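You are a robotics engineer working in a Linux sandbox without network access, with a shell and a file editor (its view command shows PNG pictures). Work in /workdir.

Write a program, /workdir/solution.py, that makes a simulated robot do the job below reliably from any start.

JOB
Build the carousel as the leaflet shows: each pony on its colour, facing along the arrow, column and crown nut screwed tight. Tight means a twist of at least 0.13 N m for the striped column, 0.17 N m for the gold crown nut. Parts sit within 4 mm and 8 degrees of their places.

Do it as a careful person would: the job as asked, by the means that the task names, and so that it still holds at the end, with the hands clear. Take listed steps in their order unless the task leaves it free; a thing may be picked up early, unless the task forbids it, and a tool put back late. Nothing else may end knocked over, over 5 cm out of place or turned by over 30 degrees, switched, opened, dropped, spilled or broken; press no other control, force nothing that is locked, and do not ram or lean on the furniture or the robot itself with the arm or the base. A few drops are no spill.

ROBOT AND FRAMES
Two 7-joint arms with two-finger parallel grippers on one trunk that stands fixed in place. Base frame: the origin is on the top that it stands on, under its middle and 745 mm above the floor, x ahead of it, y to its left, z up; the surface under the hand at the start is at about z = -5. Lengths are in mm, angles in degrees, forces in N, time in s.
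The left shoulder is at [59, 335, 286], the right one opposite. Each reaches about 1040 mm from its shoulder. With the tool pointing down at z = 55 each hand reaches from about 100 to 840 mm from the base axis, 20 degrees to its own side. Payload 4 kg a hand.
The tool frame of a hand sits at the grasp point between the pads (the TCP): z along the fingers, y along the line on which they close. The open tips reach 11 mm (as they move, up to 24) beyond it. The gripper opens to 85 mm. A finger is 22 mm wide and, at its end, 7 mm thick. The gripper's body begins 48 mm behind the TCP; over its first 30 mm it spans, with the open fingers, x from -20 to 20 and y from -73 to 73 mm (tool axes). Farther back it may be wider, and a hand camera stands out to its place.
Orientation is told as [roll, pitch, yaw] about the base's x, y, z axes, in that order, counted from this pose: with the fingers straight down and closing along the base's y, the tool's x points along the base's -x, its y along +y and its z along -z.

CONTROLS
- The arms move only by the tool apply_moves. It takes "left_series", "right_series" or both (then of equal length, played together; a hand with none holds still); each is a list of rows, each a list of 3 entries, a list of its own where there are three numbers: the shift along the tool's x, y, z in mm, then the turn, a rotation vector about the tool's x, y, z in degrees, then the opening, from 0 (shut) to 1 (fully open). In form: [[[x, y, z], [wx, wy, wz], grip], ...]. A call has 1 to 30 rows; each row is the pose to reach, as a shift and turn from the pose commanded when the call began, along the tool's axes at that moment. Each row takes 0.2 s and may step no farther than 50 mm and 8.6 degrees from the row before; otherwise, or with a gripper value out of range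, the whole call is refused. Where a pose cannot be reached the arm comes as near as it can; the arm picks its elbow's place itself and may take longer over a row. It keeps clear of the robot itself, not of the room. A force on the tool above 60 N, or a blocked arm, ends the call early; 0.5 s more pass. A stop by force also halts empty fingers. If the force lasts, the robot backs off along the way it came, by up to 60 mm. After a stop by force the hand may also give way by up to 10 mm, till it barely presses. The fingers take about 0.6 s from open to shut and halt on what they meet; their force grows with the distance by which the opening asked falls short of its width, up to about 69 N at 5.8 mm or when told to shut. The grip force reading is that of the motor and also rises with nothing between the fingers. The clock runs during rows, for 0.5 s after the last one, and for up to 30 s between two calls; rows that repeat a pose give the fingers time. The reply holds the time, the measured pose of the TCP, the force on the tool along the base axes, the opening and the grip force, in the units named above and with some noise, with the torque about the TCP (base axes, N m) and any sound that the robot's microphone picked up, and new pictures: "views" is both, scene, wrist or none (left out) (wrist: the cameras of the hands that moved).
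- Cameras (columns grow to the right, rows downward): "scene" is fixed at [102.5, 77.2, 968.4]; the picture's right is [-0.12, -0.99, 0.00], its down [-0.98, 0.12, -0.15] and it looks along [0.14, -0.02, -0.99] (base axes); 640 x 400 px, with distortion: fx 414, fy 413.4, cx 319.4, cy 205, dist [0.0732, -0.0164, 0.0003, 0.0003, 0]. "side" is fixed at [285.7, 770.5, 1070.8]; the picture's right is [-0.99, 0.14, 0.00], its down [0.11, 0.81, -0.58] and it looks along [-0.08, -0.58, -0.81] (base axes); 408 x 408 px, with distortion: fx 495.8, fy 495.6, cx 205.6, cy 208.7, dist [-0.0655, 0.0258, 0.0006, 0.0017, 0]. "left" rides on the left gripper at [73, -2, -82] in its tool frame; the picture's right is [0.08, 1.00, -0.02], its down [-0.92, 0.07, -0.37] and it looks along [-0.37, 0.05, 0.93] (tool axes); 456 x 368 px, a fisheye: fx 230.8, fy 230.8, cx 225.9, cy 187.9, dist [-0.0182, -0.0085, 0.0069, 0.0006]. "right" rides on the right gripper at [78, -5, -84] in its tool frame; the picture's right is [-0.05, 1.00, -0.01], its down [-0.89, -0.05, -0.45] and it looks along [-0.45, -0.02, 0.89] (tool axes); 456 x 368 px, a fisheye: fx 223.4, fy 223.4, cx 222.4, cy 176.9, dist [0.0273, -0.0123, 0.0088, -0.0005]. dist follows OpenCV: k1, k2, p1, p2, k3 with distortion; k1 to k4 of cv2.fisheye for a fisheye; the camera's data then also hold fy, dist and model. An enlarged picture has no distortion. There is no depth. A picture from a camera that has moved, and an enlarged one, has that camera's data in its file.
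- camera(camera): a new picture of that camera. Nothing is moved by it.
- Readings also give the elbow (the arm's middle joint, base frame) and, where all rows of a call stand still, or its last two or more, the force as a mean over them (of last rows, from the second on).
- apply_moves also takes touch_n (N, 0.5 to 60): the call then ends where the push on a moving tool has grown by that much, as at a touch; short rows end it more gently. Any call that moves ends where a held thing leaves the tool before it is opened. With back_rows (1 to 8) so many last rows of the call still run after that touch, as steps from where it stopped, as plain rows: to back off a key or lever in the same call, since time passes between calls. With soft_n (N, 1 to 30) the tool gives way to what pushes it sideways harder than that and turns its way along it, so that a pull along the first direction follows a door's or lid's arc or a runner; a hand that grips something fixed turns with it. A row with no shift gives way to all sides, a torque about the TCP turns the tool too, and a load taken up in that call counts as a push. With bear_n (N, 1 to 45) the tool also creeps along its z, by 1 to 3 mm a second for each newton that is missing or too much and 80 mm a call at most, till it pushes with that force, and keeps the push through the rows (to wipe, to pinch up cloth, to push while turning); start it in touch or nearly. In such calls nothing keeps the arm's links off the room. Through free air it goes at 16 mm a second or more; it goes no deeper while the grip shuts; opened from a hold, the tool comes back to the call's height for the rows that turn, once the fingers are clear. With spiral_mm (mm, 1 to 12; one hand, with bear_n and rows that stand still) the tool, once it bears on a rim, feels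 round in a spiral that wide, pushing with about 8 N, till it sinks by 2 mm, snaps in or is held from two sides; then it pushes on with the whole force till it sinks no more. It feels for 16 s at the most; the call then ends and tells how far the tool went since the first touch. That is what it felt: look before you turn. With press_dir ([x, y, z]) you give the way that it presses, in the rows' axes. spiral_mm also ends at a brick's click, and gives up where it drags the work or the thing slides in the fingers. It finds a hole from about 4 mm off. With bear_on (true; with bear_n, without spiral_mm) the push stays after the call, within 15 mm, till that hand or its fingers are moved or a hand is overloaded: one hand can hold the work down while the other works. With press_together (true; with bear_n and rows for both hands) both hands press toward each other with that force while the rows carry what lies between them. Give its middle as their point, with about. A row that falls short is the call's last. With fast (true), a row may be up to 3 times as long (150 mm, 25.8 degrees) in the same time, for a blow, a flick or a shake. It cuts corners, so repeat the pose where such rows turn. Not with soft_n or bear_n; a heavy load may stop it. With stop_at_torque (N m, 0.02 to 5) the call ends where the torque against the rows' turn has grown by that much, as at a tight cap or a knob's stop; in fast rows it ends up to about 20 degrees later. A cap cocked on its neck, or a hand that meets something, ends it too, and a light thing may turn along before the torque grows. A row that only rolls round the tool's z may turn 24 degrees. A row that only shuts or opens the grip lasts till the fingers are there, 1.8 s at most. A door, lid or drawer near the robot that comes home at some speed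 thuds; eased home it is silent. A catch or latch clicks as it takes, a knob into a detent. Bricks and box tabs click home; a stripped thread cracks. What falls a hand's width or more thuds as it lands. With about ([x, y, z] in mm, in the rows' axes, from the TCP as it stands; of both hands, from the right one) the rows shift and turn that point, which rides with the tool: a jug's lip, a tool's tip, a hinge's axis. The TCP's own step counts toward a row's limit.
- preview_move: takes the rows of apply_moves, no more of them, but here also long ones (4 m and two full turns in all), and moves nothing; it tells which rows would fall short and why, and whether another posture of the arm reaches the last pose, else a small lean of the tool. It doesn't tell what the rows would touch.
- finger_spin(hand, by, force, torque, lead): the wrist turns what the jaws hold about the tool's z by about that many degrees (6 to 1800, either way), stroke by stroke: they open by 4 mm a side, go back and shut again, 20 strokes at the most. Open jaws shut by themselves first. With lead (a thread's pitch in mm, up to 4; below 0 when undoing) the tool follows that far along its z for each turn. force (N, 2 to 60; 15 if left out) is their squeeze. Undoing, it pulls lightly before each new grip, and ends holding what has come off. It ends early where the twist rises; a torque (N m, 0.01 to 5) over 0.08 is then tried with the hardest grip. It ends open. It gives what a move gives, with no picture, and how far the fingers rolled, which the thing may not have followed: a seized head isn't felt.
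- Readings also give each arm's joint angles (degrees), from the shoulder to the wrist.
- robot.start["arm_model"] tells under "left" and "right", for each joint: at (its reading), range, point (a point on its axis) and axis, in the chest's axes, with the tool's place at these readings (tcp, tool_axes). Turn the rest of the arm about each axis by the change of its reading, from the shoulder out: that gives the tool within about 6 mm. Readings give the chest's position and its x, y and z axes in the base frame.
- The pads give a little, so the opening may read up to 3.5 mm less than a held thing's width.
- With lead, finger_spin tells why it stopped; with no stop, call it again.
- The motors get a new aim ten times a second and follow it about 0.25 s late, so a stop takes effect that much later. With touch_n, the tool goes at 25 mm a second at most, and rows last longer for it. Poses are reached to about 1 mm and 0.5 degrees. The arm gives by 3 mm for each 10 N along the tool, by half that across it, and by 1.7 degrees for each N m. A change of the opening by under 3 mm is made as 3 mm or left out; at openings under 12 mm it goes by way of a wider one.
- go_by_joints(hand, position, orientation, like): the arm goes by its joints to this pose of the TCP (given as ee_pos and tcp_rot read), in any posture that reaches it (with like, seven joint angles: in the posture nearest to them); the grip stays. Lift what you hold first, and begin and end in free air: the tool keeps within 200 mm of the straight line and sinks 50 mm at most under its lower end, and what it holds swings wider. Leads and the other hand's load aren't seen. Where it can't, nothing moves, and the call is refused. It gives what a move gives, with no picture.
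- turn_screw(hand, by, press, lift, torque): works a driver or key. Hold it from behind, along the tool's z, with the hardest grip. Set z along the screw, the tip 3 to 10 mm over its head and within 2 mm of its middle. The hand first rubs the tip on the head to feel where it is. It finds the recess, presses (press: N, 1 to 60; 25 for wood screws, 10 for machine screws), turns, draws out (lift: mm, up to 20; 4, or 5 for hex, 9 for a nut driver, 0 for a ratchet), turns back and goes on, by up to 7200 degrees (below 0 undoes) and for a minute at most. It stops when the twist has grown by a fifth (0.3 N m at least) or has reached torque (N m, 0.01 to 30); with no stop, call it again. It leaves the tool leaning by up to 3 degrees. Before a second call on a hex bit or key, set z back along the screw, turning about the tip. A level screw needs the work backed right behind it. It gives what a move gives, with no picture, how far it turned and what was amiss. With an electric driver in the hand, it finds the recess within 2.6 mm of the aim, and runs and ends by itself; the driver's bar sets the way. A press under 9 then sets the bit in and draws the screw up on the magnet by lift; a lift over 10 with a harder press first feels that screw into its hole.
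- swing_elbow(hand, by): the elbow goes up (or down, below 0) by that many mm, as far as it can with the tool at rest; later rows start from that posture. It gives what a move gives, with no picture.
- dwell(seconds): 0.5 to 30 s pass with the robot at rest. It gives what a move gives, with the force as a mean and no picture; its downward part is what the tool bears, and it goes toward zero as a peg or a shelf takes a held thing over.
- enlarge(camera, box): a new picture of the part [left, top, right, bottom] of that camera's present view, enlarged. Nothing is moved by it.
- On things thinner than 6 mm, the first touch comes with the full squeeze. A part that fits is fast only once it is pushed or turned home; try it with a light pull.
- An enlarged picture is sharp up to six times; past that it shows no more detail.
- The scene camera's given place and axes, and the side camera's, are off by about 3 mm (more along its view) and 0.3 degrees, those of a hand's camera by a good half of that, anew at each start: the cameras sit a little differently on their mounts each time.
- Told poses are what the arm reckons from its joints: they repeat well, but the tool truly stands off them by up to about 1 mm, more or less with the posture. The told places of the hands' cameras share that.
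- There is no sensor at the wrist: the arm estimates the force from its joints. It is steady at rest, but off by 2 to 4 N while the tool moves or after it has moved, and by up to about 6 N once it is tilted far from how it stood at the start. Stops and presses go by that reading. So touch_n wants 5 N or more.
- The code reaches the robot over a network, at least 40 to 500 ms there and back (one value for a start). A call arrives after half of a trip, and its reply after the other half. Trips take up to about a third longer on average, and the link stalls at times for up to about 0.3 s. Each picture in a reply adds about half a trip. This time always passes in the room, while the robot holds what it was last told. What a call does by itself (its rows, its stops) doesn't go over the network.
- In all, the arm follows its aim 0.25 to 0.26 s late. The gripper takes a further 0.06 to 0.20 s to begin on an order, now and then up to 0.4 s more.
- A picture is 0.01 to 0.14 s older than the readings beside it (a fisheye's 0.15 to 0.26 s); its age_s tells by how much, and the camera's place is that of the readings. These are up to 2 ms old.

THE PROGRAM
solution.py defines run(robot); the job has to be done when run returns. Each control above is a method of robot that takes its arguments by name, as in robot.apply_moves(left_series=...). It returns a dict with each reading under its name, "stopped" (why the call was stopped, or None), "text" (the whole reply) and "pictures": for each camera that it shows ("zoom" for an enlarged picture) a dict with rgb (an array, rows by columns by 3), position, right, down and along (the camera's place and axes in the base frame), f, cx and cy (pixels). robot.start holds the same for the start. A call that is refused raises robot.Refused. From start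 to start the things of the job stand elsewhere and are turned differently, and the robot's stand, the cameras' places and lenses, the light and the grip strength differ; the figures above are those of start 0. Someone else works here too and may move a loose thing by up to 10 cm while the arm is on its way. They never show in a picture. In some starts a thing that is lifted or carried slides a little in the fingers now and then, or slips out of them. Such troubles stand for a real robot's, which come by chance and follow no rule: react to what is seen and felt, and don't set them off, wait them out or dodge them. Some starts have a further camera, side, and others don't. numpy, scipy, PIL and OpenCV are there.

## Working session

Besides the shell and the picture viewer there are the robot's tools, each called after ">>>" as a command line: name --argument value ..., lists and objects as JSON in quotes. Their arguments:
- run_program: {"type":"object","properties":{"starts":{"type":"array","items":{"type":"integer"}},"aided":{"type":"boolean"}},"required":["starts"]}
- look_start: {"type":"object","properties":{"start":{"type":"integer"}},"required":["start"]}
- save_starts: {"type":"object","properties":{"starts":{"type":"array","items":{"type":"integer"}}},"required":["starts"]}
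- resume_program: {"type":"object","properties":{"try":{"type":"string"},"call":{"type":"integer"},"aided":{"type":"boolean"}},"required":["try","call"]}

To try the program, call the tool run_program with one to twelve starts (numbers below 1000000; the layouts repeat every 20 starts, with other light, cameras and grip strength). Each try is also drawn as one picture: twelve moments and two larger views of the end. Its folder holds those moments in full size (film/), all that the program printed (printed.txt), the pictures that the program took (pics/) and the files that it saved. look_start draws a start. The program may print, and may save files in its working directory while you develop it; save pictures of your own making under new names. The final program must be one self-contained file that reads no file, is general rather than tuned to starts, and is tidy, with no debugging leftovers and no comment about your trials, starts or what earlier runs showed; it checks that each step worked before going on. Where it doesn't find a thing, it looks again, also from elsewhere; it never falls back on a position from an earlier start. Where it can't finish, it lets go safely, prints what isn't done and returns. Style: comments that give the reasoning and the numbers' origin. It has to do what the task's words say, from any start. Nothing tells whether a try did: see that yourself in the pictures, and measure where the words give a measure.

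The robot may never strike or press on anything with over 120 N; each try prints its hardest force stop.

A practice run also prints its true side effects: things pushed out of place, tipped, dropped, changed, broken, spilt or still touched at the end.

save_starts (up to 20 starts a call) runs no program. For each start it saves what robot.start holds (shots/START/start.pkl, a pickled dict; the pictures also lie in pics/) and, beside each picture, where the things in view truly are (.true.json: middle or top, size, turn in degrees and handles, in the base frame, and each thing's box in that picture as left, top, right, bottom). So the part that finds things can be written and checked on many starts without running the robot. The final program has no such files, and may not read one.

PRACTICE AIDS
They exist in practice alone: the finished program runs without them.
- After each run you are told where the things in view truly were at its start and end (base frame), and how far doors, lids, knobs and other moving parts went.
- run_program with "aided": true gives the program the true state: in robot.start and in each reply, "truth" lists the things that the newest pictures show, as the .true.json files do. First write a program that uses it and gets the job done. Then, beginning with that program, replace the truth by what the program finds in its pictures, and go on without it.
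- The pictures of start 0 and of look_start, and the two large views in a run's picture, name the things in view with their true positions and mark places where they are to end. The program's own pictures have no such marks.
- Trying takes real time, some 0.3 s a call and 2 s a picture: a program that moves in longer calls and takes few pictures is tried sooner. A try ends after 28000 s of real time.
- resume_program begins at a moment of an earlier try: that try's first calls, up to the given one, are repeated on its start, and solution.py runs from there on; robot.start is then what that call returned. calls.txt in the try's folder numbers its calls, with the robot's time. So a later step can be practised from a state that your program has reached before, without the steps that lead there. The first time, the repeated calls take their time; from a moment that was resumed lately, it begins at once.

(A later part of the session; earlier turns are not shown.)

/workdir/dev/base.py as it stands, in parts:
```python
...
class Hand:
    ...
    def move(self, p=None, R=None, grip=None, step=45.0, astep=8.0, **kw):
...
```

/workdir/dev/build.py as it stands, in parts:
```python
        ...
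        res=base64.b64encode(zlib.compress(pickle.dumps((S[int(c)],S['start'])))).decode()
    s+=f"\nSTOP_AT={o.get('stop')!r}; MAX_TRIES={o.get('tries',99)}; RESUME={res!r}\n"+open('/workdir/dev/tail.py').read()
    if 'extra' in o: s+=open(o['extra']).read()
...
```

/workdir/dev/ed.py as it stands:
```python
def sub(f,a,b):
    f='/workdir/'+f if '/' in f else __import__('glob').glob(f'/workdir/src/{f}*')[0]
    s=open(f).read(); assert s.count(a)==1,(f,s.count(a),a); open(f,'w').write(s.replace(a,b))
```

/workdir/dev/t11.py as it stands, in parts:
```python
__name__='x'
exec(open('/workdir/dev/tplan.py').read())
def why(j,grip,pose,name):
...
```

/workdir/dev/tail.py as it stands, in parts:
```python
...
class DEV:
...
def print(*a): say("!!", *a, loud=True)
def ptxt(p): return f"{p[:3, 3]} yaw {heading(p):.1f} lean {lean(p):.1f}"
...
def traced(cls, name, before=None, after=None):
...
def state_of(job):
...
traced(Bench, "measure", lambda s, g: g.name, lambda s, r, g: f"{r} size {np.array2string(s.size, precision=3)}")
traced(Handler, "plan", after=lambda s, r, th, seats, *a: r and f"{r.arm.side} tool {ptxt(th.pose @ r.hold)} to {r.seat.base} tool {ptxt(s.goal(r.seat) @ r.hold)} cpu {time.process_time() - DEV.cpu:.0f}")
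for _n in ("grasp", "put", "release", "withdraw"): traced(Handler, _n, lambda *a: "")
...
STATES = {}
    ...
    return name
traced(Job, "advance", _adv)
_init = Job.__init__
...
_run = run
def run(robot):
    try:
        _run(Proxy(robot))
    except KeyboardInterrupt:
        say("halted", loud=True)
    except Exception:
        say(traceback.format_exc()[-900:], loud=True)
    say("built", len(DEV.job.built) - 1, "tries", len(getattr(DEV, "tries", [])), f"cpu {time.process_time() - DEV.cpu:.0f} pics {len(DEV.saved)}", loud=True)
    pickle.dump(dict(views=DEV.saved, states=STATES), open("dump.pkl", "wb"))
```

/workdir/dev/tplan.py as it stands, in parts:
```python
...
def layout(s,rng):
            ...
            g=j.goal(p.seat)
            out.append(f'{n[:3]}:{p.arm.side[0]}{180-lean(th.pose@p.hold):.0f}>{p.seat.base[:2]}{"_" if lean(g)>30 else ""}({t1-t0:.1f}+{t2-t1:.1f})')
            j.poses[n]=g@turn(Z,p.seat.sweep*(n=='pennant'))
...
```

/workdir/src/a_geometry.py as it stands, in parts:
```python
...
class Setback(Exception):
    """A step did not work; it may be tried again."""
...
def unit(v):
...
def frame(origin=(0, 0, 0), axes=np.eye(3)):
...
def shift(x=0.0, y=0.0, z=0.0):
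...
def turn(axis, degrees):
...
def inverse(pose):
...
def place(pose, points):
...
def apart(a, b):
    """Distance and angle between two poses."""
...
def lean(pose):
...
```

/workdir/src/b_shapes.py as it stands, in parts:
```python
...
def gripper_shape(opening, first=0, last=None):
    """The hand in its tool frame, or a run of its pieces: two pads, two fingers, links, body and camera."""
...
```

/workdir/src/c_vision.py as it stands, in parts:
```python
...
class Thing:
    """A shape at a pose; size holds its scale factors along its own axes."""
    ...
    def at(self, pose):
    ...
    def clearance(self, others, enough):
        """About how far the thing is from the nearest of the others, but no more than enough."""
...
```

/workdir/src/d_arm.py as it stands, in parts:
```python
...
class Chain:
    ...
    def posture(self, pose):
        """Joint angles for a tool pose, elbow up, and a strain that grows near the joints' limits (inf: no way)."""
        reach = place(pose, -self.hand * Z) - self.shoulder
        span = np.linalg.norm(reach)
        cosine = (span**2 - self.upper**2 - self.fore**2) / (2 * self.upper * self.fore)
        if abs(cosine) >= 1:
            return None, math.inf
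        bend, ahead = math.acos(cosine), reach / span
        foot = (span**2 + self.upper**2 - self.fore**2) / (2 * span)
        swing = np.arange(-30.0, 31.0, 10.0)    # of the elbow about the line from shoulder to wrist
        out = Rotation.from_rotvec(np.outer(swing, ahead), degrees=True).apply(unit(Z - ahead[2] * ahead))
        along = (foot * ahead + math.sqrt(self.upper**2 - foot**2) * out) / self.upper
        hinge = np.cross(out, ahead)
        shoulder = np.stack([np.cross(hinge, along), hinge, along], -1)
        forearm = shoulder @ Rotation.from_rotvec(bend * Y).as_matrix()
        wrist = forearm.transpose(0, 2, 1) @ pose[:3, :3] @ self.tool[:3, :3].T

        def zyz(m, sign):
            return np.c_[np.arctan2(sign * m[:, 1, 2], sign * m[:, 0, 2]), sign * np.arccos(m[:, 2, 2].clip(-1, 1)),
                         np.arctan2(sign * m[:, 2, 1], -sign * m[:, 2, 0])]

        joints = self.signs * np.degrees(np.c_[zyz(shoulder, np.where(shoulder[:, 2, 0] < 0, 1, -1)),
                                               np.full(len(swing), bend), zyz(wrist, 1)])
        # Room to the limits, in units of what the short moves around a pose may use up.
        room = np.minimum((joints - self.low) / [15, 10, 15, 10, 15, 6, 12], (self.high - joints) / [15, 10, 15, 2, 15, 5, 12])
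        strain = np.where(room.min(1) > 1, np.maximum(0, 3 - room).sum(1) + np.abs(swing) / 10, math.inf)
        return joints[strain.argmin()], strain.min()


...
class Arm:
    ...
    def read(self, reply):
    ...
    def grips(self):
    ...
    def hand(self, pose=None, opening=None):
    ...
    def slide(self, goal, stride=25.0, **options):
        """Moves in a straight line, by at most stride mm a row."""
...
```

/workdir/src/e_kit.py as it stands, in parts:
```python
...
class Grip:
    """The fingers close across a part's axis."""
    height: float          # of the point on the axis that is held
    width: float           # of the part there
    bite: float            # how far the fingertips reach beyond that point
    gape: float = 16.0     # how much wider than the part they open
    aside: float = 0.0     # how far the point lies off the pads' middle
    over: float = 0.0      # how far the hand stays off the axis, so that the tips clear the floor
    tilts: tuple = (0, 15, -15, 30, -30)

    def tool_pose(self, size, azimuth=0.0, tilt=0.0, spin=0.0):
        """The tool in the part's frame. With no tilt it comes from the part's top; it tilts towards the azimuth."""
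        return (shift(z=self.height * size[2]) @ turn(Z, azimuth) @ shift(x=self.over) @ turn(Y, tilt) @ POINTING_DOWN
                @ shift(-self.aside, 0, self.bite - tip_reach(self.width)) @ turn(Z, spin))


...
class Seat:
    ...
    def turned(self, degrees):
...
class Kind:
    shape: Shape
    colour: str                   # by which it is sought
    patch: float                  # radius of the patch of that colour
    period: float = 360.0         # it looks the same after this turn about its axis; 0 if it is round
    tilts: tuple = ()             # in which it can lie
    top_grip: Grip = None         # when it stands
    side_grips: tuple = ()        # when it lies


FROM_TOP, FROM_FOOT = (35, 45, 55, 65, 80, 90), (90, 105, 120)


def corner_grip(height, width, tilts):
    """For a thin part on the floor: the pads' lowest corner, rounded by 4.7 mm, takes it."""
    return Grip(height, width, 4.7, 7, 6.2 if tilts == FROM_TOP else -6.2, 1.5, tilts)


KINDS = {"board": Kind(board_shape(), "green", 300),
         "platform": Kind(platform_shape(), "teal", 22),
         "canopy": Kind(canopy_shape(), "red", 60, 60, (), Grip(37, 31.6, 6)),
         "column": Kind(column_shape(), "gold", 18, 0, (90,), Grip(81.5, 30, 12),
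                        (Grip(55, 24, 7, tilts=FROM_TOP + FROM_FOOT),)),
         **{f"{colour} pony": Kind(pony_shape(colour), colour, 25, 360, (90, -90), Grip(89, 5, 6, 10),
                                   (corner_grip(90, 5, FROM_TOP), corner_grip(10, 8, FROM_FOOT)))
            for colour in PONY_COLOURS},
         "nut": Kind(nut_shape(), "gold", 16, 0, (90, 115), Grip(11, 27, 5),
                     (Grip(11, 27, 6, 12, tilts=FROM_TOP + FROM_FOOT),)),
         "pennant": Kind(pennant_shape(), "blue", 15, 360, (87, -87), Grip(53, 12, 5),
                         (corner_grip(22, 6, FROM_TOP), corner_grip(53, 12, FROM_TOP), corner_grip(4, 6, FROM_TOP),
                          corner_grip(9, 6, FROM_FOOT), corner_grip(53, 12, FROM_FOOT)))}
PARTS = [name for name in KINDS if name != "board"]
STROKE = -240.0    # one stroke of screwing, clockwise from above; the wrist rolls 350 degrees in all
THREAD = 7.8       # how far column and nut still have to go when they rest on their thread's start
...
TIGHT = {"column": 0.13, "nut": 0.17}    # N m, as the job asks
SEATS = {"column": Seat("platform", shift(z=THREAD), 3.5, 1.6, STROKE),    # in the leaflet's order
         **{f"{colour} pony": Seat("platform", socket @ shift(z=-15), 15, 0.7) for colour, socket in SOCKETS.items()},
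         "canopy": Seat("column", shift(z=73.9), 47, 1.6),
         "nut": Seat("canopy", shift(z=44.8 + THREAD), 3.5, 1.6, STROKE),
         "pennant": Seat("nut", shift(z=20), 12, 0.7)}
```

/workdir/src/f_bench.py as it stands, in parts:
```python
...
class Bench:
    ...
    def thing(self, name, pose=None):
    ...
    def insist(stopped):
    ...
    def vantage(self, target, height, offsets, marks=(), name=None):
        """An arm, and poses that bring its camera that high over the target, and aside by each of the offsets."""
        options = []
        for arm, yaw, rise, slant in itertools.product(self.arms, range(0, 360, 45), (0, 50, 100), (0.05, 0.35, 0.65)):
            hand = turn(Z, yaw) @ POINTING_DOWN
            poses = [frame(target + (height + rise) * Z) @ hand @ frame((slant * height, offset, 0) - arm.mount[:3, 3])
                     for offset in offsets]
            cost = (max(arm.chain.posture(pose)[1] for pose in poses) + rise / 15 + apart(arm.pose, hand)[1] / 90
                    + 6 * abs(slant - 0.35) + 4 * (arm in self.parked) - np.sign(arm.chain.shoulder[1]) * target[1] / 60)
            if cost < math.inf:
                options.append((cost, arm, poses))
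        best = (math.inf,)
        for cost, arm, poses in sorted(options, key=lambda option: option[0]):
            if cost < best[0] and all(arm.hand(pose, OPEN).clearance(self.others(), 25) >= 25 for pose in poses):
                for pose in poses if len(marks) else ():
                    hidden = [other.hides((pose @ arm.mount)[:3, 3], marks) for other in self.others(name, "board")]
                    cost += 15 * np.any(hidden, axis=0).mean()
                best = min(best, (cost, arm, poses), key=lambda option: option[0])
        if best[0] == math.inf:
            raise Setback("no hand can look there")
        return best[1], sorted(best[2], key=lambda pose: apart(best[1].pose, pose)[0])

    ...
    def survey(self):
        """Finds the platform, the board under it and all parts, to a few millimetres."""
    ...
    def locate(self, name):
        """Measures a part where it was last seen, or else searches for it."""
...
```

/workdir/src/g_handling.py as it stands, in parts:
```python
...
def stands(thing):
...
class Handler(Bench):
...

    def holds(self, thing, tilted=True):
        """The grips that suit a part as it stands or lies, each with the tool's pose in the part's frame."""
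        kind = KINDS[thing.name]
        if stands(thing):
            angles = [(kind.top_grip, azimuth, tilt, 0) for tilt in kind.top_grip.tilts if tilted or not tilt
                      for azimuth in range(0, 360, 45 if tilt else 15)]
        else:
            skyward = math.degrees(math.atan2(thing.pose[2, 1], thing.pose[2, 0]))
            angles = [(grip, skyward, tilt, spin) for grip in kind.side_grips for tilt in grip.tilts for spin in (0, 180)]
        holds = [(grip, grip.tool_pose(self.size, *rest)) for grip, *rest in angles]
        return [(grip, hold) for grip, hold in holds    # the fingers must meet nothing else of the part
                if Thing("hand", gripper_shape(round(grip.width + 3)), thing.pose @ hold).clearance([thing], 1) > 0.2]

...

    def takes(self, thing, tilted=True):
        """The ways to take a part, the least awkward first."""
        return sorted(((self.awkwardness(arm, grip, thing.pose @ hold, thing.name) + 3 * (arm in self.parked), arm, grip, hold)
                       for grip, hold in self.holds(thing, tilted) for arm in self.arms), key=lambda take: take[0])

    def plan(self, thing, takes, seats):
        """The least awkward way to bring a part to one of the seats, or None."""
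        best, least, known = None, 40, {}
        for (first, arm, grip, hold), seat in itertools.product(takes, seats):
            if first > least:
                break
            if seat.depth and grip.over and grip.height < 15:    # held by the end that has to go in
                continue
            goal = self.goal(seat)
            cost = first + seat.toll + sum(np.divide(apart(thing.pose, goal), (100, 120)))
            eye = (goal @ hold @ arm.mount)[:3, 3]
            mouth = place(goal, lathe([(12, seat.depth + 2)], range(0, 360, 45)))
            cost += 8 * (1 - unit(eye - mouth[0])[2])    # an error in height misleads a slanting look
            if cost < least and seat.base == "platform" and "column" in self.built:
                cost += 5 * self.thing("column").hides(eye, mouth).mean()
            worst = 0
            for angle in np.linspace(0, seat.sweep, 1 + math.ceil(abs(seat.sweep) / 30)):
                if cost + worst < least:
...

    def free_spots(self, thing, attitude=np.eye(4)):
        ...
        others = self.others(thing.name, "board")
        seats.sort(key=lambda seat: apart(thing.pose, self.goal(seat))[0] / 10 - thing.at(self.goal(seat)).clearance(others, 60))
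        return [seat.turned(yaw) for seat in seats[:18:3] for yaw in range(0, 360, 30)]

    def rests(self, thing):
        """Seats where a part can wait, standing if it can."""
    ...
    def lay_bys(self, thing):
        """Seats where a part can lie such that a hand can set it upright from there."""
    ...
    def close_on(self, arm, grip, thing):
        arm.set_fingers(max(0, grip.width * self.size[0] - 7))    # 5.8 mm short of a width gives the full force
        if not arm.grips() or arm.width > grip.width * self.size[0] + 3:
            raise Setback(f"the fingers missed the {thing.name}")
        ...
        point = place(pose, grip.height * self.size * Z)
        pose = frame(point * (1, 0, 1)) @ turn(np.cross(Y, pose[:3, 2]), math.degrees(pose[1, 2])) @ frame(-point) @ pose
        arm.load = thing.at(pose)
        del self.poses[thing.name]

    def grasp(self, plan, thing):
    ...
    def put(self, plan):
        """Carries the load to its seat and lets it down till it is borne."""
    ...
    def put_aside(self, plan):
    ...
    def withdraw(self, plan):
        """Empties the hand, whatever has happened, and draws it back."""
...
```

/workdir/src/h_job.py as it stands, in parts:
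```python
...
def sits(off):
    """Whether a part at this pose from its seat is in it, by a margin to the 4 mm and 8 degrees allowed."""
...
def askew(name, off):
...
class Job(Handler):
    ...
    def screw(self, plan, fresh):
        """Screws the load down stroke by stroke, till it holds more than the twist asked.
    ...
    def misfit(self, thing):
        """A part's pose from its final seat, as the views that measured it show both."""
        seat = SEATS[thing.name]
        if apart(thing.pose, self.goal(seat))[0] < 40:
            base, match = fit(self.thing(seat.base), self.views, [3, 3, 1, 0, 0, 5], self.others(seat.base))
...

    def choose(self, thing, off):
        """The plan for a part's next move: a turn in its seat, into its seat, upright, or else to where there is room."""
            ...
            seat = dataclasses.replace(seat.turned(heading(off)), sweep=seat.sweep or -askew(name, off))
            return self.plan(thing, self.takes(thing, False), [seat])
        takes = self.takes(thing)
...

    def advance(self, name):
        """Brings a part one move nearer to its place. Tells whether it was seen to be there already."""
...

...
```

```bash
cd /workdir; python3 - <<'E'
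import sys; sys.path.insert(0,'dev')
from ed import sub
sub('d_','swing = np.arange(-30.0, 31.0, 10.0) ','swing = np.arange(-40.0, 41.0, 10.0) ')
sub('d_','''        strain = np.where(room.min(1) > 1,''','''        elbow = self.shoulder + self.upper * along
        links = np.concatenate([np.linspace(end, elbow, 9) for end in (self.shoulder, self.shoulder + reach)])
        for post, berth in (((0, 0), 75), (self.shoulder[:2] * (1, -1), 105)):    # the mast, and the other arm when parked
            room = np.c_[room, (np.linalg.norm(links[..., :2] - post, axis=2).min(0) - berth) / 15]
        strain = np.where(room.min(1) > 1,''')
sub('f_','(0.05, 0.35, 0.65)):','(0.05, 0.35, 0.65, 1)):')
sub('e_','''    tilts: tuple = (0, 15, -15, 30, -30)
''','''    tilts: tuple = (0, 15, -15, 30, -30)
    swivels: tuple = (0,)  # turns about the vertical; only a ball can be taken from any side
''')
sub('e_','''    side_grips: tuple = ()        # when it lies
''','''    side_grips: tuple = ()        # when it lies
    rough_grips: tuple = ()       # good enough to fetch it from a cramped place
''')
sub('e_','''def corner_grip(height, width, tilts):''','''ALL_ROUND = range(30, 360, 30)


def corner_grip(height, width, tilts, swivels=(0,)):''')
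sub('e_','''(90, 105, 120)


ALL''','''(90, 105, 120, 135)
ALL''')
sub('e_','1.5, tilts)','1.5, tilts, swivels)')
sub('e_','''(Grip(11, 27, 6, 12, tilts=FROM_TOP + FROM_FOOT),)),''','''(Grip(11, 27, 6, 12, tilts=FROM_TOP + FROM_FOOT),),
                     (Grip(14, 28, 6, 22, tilts=FROM_TOP + FROM_FOOT, swivels=ALL_ROUND),)),''')
sub('e_','''(corner_grip(22, 6, FROM_TOP), corner_grip(53, 12, FROM_TOP), corner_grip(4, 6, FROM_TOP),
                          corner_grip(9, 6, FROM_FOOT), corner_grip(53, 12, FROM_FOOT)))}''','''(corner_grip(22, 6, FROM_TOP), corner_grip(53, 12, FROM_TOP)),
                         (corner_grip(4, 6, FROM_TOP), corner_grip(9, 6, FROM_FOOT), corner_grip(53, 12, FROM_TOP, ALL_ROUND)))}''')
sub('e_','(corner_grip(90, 5, FROM_TOP), corner_grip(10, 8, FROM_FOOT)))','(corner_grip(90, 5, FROM_TOP),), (corner_grip(10, 8, FROM_FOOT), corner_grip(15, 8, FROM_TOP)))')
s=open('src/g_handling.py').read()
a=s.index("    def holds("); b=s.index("        return [(grip, hold) for grip, hold in holds")
s=s[:a]+'''    def holds(self, thing, rough):
        """The grips that suit a part as it stands or lies, each with the tool's pose in the part's frame."""
        kind = KINDS[thing.name]
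        if stands(thing):
            holds = [(kind.top_grip, kind.top_grip.tool_pose(self.size, azimuth, tilt))
                     for tilt in kind.top_grip.tilts if rough or not tilt for azimuth in range(0, 360, 45 if tilt else 15)]
        else:
            holds, skyward = [], thing.pose[2, :3]
            for grip in kind.side_grips + (kind.rough_grips if rough else ()):
                point = shift(z=grip.height * self.size[2])
                holds += [(grip, point @ turn(skyward, swivel) @ inverse(point)
                           @ grip.tool_pose(self.size, math.degrees(math.atan2(skyward[1], skyward[0])), tilt, spin))
                          for swivel, tilt, spin in itertools.product(grip.swivels, grip.tilts, (0, 180))]
'''+s[b:]
s=s.replace("def takes(self, thing, tilted=True):","def takes(self, thing, rough=False):").replace("self.holds(thing, tilted)","self.holds(thing, rough)")
s=s.replace('''            if seat.depth and grip.over and grip.height < 15:    # held by the end that has to go in
                continue
''','')
s=s.replace('''        seats.sort(key=lambda seat: apart(thing.pose, self.goal(seat))[0] / 10 - thing.at(self.goal(seat)).clearance(others, 60))
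''','''
        def drawback(seat):    # a hand that points down gets no nearer to its shoulder than 250 mm
            goal = self.goal(seat)
            cramp = sum(max(0, 290 - np.linalg.norm(goal[:2, 3] - arm.chain.shoulder[:2])) for arm in self.arms)
            return cramp + apart(thing.pose, goal)[0] / 10 - thing.at(goal).clearance(others, 70)

        seats.sort(key=drawback)
''')
s=s.replace("cost += 8 * (1 - unit(eye - mouth[0])[2]) ","cost += 20 * (1 - unit(eye - mouth[0])[2]) ")
open('src/g_handling.py','w').write(s)
s=open('src/h_job.py').read()
a=s.index("            return self.plan(thing, self.takes(thing, False), [seat])"); b=s.index("    def advance(")
s=s[:a]+'''            return self.plan(thing, self.takes(thing), [seat])
        if stands(thing):
            takes, yaws = self.takes(thing, not seat.sweep), np.arange(0, 360, KINDS[name].period or 15)
        else:    # only the pennant goes straight from lying to its seat, where it is turned afterwards
            takes, yaws = self.takes(thing), range(0, 360 * (name == "pennant"), 15)
        return (self.plan(thing, takes, [seat.turned(yaw) for yaw in yaws]) or self.plan(thing, takes, self.rests(thing))
                or self.plan(thing, self.takes(thing, True), self.rests(thing) if stands(thing) else self.lay_bys(thing)))

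'''+s[b:]
open('src/h_job.py','w').write(s)
sub('dev/tplan.py','''>{p.seat.base[:2]}{"_" if lean(g)>30 else ""}({t1-t0:.1f}+{t2-t1:.1f})')''','''>{p.seat.base[:2]}{"_" if lean(g)>30 else ""}'+(f'({t2-t1:.0f}s)' if t2-t1>2.5 else '')+(f'h{p.grip.height}' if n=='pennant' else ''))''')
sub('dev/tail.py','lambda s, r, th, seats, *a: r and f"{r.arm.side} tool','lambda s, r, th, seats, *a: r and f"{r.arm.side} h{r.grip.height} tool')
E
(timeout 550 python3 dev/tplan.py 2 "list(range(0,10))+[4,4,4,4]" > tmp/a.txt 2>&1 &  timeout 550 python3 dev/tplan.py 3 "list(range(10,20))+[12]*4" > tmp/b.txt 2>&1; wait); cat tmp/a.txt tmp/b.txt | sed -E 's/>pl//g'
```

```text
0 col:r0 tea:r0 pur:l0 pin:r0 yel:r15 can:l15>co nut:l0>ca pen:r22>nuh22 pen:l0>nuh53
1 col:l0 tea:l0 pur:l0 pin:r0 yel:l0 can:l15>co nut:l15>bo_ nut:l35>bo nut:l0>ca pen:r1>bo_h53 pen:r36>nuh22 pen:l0>nuh53
2 col:l0 tea:r0 pur:r0 pin:r0 yel:l0 can:r15>co nut:r45>bo nut:r0>ca pen:l36>nuh22 pen:r0>nuh53
3 col:r0 tea:r0 pur:r0 pin:l0 yel:r0 can:r15>co nut:l0>bo_ nut:l45>bo nut:r0>ca pen:l36>nuh53 pen:l0>nuh53
4 col:l0 tea:l0 pur:l0 pin:l0 yel:l0 can:r15>co nut:NOPLAN(1s) pen:l3>bo_h53 pen:l32>nuh53 pen:l0>nuh53
5 col:l0 tea:r0 pur:r0 pin:r0 yel:r0 can:r15>co nut:l43>bo nut:r0>ca pen:r42>nuh22 pen:l0>nuh53
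6 col:l0 tea:r0 pur:r0 pin:r0 yel:l0 can:l15>co nut:l25>bo_ nut:l45>bo nut:l0>ca pen:l35>nuh22 pen:l0>nuh53
7 col:l0 tea:r0 pur:r0 pin:r0 yel:l0 can:r15>co nut:l42>bo nut:r0>ca pen:r3>nuh22 pen:l0>nuh53
8 col:l0 tea:r0 pur:l0 pin:r0 yel:l0 can:l15>co nut:l25>bo nut:r0>ca pen:r22>nuh22 pen:l0>nuh53
9 col:l0 tea:r0 pur:l0 pin:r0 yel:r15 can:r15>co nut:r10>bo_ nut:l45>bo nut:l0>ca pen:r32>nuh22 pen:l0>nuh53
4 col:l0 tea:l0 pur:l0 pin:l0 yel:l0 can:r15>co nut:NOPLAN(1s) pen:r42>nuh53 pen:l0>nuh53
4 col:l0 tea:l0 pur:l0 pin:l0 yel:l0 can:r15>co nut:l48>bo nut:r0>ca pen:l22>nuh53 pen:l0>nuh53
4 col:l0 tea:l0 pur:l0 pin:l0 yel:l0 can:r15>co nut:NOPLAN(0s) pen:l22>nuh53 pen:l0>nuh53
4 col:l0 tea:l0 pur:l0 pin:l0 yel:l0 can:r15>co nut:NOPLAN(0s) pen:l7>bo_h4 pen:r42>nuh53 pen:l0>nuh53
10 col:l0 tea:r0 pur:l0 pin:r30 yel:l0 can:l15>co nut:r45>bo nut:l0>ca pen:l42>nuh22 pen:l0>nuh53
11 col:l0 tea:r0 pur:r0 pin:r0 yel:l15 can:l15>co nut:r3>bo_ nut:r42>bo nut:r0>ca pen:r36>nuh22 pen:r0>nuh53
12 col:l0 tea:l0 pur:l0 pin:l0 yel:l0 can:l15>co nut:l18>bo_ nut:r32>bo nut:r0>ca pen:r35>bo_h53 pen:r35>nuh22 pen:l0>nuh53
13 col:r0 tea:r0 pur:r0 pin:r0 yel:r0 can:r15>co nut:l45>bo nut:r0>ca pen:l42>nuh22 pen:l0>nuh53
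14 col:r0 tea:r0 pur:r0 pin:r0 yel:r0 can:r15>co nut:l23>bo nut:r0>ca pen:r45>nuh22 pen:r0>nuh53
15 col:r0 tea:r0 pur:l0 pin:r0 yel:r0 can:r15>co nut:l1>bo_ nut:r44>bo nut:r0>ca pen:l7>nuh22 pen:l0>nuh53
16 col:l0 tea:l0 pur:l0 pin:r0 yel:l0 can:l15>co nut:l45>bo nut:l0>ca pen:l22>nuh22 pen:l0>nuh53
17 col:l0 tea:r0 pur:r0 pin:r0 yel:l0 can:r15>co nut:l15>bo_ nut:r35>bo nut:r0>ca pen:l7>bo_h4 pen:r42>nuh53 pen:r0>nuh53
18 col:l0 tea:r0 pur:r0 pin:r0 yel:l0 can:l15>co nut:l44>bo nut:l0>ca pen:r22>nuh22 pen:l0>nuh53
19 col:l0 tea:l0 pur:l0 pin:r0 yel:r0 can:l15>co nut:l3>bo_ nut:l32>bo nut:r0>ca pen:r8>bo_h22 pen:r43>nuh22 pen:l0>nuh53
12 col:l0 tea:l0 pur:l0 pin:l0 yel:l0 can:l15>co nut:l18>bo_ nut:r32>bo nut:r0>ca pen:r45>bo_h53 pen:r45>nuh22 pen:l0>nuh53
12 col:l0 tea:l0 pur:l0 pin:l0 yel:l0 can:l15>co nut:l22>bo_ nut:r32>bo nut:r0>ca pen:r45>bo_h53 pen:r45>nuh22 pen:l0>nuh53
12 col:l0 tea:l0 pur:l0 pin:l0 yel:l0 can:l15>co nut:l42>bo nut:r0>ca pen:r35>nuh22 pen:l0>nuh53
12 col:l0 tea:l0 pur:l0 pin:l0 yel:l0 can:l15>co nut:l42>bo nut:r0>ca pen:l25>nuh22 pen:l0>nuh53
```

```bash
cd /workdir; python3 - <<'E'
import sys; sys.path.insert(0,'dev')
from ed import sub
sub('g_','cost += 20 * (1 - unit(eye - mouth[0])[2]) ','cost += 30 * max(0, 0.8 - unit(eye - mouth.mean(0))[2]) ')
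E
cat > dev/t12.py <<'E'
import sys; sys.argv=sys.argv[:1]
exec(open('/workdir/dev/t11.py').read())
rng=np.random.default_rng(0)
j=layout(4,rng); th=j.thing('nut')
for m in list(SEATS)[:-2]:
    j.poses[m]=j.goal(SEATS[m])@shift(z=-THREAD*(m in TIGHT)); j.built.append(m)
print(th.middle,j.poses['platform'][:3,3])
for yaw in (90,270):
    t=th.at(frame(th.middle)@turn(Z,yaw)@frame(-th.middle)@th.pose); H=j.holds(t,True); print(t.pose[:3,2],len(H),[round(x[0],1) for x in j.takes(t,True)[:4]])
    W=[(ptxt(t.pose@hold),*why(j,grip,t.pose@hold,'nut')) for grip,hold in H]
    for w in sorted([w for w in W if min(w[1])<99],key=lambda w:-min(w[2][0][0],w[2][1][0]+2.5))[:6]: print('  ',*w)
E
python3 dev/t12.py | sed 's/np.float64//g; s/array//g'
```

```text
[ 116.   -207.      8.09] [ 269.   -104.     24.35]
[-0.6  -0.7  -0.39] 40 [inf, inf, inf, inf]
   [ 124. -198.   27.] y-131 l22 [(0.0), (3.3)] [(1.5, 'canopy14', 1), (1.9, 'board8', 1)]
   [ 122. -200.   25.] y-131 l23 [(0.0), (3.1)] [(1.4, 'canopy14', 1), (2.0, 'board8', 1)]
   [ 122. -200.   25.] y-131 l23 [(0.0), (3.1)] [(1.4, 'canopy14', 1), (2.0, 'board8', 1)]
   [ 121. -202.   28.] y-131 l7 [(0.4), (inf)] [(1.1, 'trunk5', 1), (4.2, 'board8', 1)]
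   [ 119. -204.   27.] y-131 l8 [(0.3), (inf)] [(0.3, 'trunk5', 1), (4.4, 'board8', 1)]
   [ 119. -204.   27.] y49 l8 [(0.3), (inf)] [(-7.2, 'canopy14', 1), (4.4, 'board8', 1)]
[ 0.6   0.7  -0.39] 40 [(7.9), (7.9), (7.9), (11.6)]
   [ 119. -203.   26.] y-131 l22 [(0.0), (3.9)] [(6.5, 'canopy14', 1), (2.1, 'board8', 1)]
   [ 117. -205.   27.] y-131 l23 [(0.0), (3.7)] [(7.2, 'canopy14', 1), (1.9, 'board8', 1)]
   [ 117. -205.   27.] y-131 l23 [(0.0), (3.7)] [(7.2, 'canopy14', 1), (1.9, 'board8', 1)]
   [ 114. -209.   28.] y49 l8 [(0.5), (inf)] [(-2.6, 'canopy14', 1), (4.1, 'board8', 1)]
   [ 116. -207.   27.] y49 l7 [(0.6), (inf)] [(-4.2, 'canopy14', 1), (4.2, 'board8', 1)]
   [ 119. -203.   25.] y-131 l33 [(0.0), (3.1)] [(-4.3, 'canopy14', 20), (0.7, 'board8', 1)]
```

```bash
cd /workdir; python3 - <<'E'
import sys; sys.path.insert(0,'dev')
from ed import sub
sub('g_','''                if Thing("hand", gripper_shape(round(grip.width + 3)), thing.pose @ hold).clearance([thing], 1) > 0.2]''',
'''                if thing.clearance([self.arms[0].hand(thing.pose @ hold, grip.width + max(3, grip.gape - 8))], 1) > 0.2]''')
sub('g_','arm.width > grip.width * self.size[0] + 3:','arm.width > grip.width * self.size[0] + grip.gape / 2:')
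sub('g_','''        pose = frame(point * (1, 0, 1)) @ turn(np.cross(Y, pose[:3, 2]), math.degrees(pose[1, 2])) @ frame(-point) @ pose
        arm.load = thing.at(pose)
''','''        righting = turn(np.cross(Y, pose[:3, 2]), math.degrees(pose[1, 2]) * (abs(pose[1, 2]) < 0.3))
        arm.load = thing.at(frame(point * (1, 0, 1)) @ righting @ frame(-point) @ pose)
''')
s=open('src/h_job.py').read()
a=s.index("    def advance("); b=s.index("def run(")
s=s[:a]+'''    def move(self, thing, off):
        plan = self.choose(thing, off)
        if plan is None:
            self.wary = False
            raise Setback(f"no hand gets at the {thing.name}")
        try:
            self.grasp(plan, thing)
            try:
                if not sits(off):
                    self.put(plan)
            except Setback:
                if plan.arm.grips():
                    self.put_aside(plan)
                raise
            if plan.seat.sweep == STROKE:
                self.screw(plan, not sits(off))
            elif sits(off):
                self.insist(plan.arm.slide(plan.arm.pose @ turn(Z, -plan.seat.sweep)))
        finally:
            self.withdraw(plan)

    def set_upright(self, name):
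        if name not in self.poses or not stands(self.thing(name)):
            thing = self.locate(name)
            if not stands(thing):
                self.move(thing, self.misfit(thing))
        return stands(self.thing(name))

    def advance(self, name):
        """Brings a part one move nearer to its place. Tells whether it was seen to be there already."""
        thing = self.locate(name)
        off = self.misfit(thing)
        if not sits(off) or abs(askew(name, off)) > 7 or name in TIGHT.keys() - self.tight:
            self.move(thing, off)
            return False
        if name in TIGHT:    # a round part passes on the heading of what bears it
            self.poses[name] = self.goal(SEATS[name]) @ shift(z=off[2, 3])
        self.built.append(name)
        return True

    def persist(self, step, name, attempts):
        """Repeats a step till it reports success. After a setback the platform may have moved too."""
        troubled = False
        for _ in range(attempts):
            try:
                if troubled:
                    troubled = False
                    self.locate("canopy" if "canopy" in self.built else "platform")
                if step(name):
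                    return True
            except Setback as trouble:
                print(trouble)
                troubled = True
        return False

    def build(self):
        self.survey()
        self.persist(self.set_upright, "nut", 3)    # before it rolls away, or the canopy overhangs it
        for name in SEATS:
            if not self.persist(self.advance, name, 10):
                raise Setback(f"the {name} could not be fitted")


'''+s[b:]
s=s.replace('''        seat = SEATS[thing.name]
        if apart(''','''        seat = SEATS[thing.name]
        if seat.base in self.built and apart(''')
open('src/h_job.py','w').write(s)
sub('dev/tail.py','''traced(Job, "advance", _adv)''','''traced(Job, "advance", _adv); traced(Job, "set_upright", lambda s, name: STATES.update({DEV.calls: state_of(s)}))''')
E
python3 dev/tplan.py 2 "[4,4,4,4,4]" | sed -E 's/>pl//g'; python3 dev/build.py tries=4
```

```text
4 col:l0 tea:l0 pur:r0 pin:r0 yel:r0 can:l15>co nut:NOPLAN(2s) pen:l7>nuh22 pen:l0>nuh53
4 col:l0 tea:l0 pur:r0 pin:r0 yel:r0 can:l15>co nut:NOPLAN(2s) pen:l22>nuh53 pen:r0>nuh53
4 col:l0 tea:l0 pur:r0 pin:r0 yel:r0 can:l15>co nut:l48>bo nut:r0>ca pen:l42>nuh53 pen:r0>nuh53
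4 col:l0 tea:l0 pur:r0 pin:r0 yel:r0 can:l15>co nut:NOPLAN(2s) pen:l7>nuh22 pen:r0>nuh53
4 col:l0 tea:l0 pur:r0 pin:r0 yel:r0 can:l15>co nut:NOPLAN(2s) pen:l3>bo_h53 pen:l22>nuh53 pen:r0>nuh53
1523 lines
```

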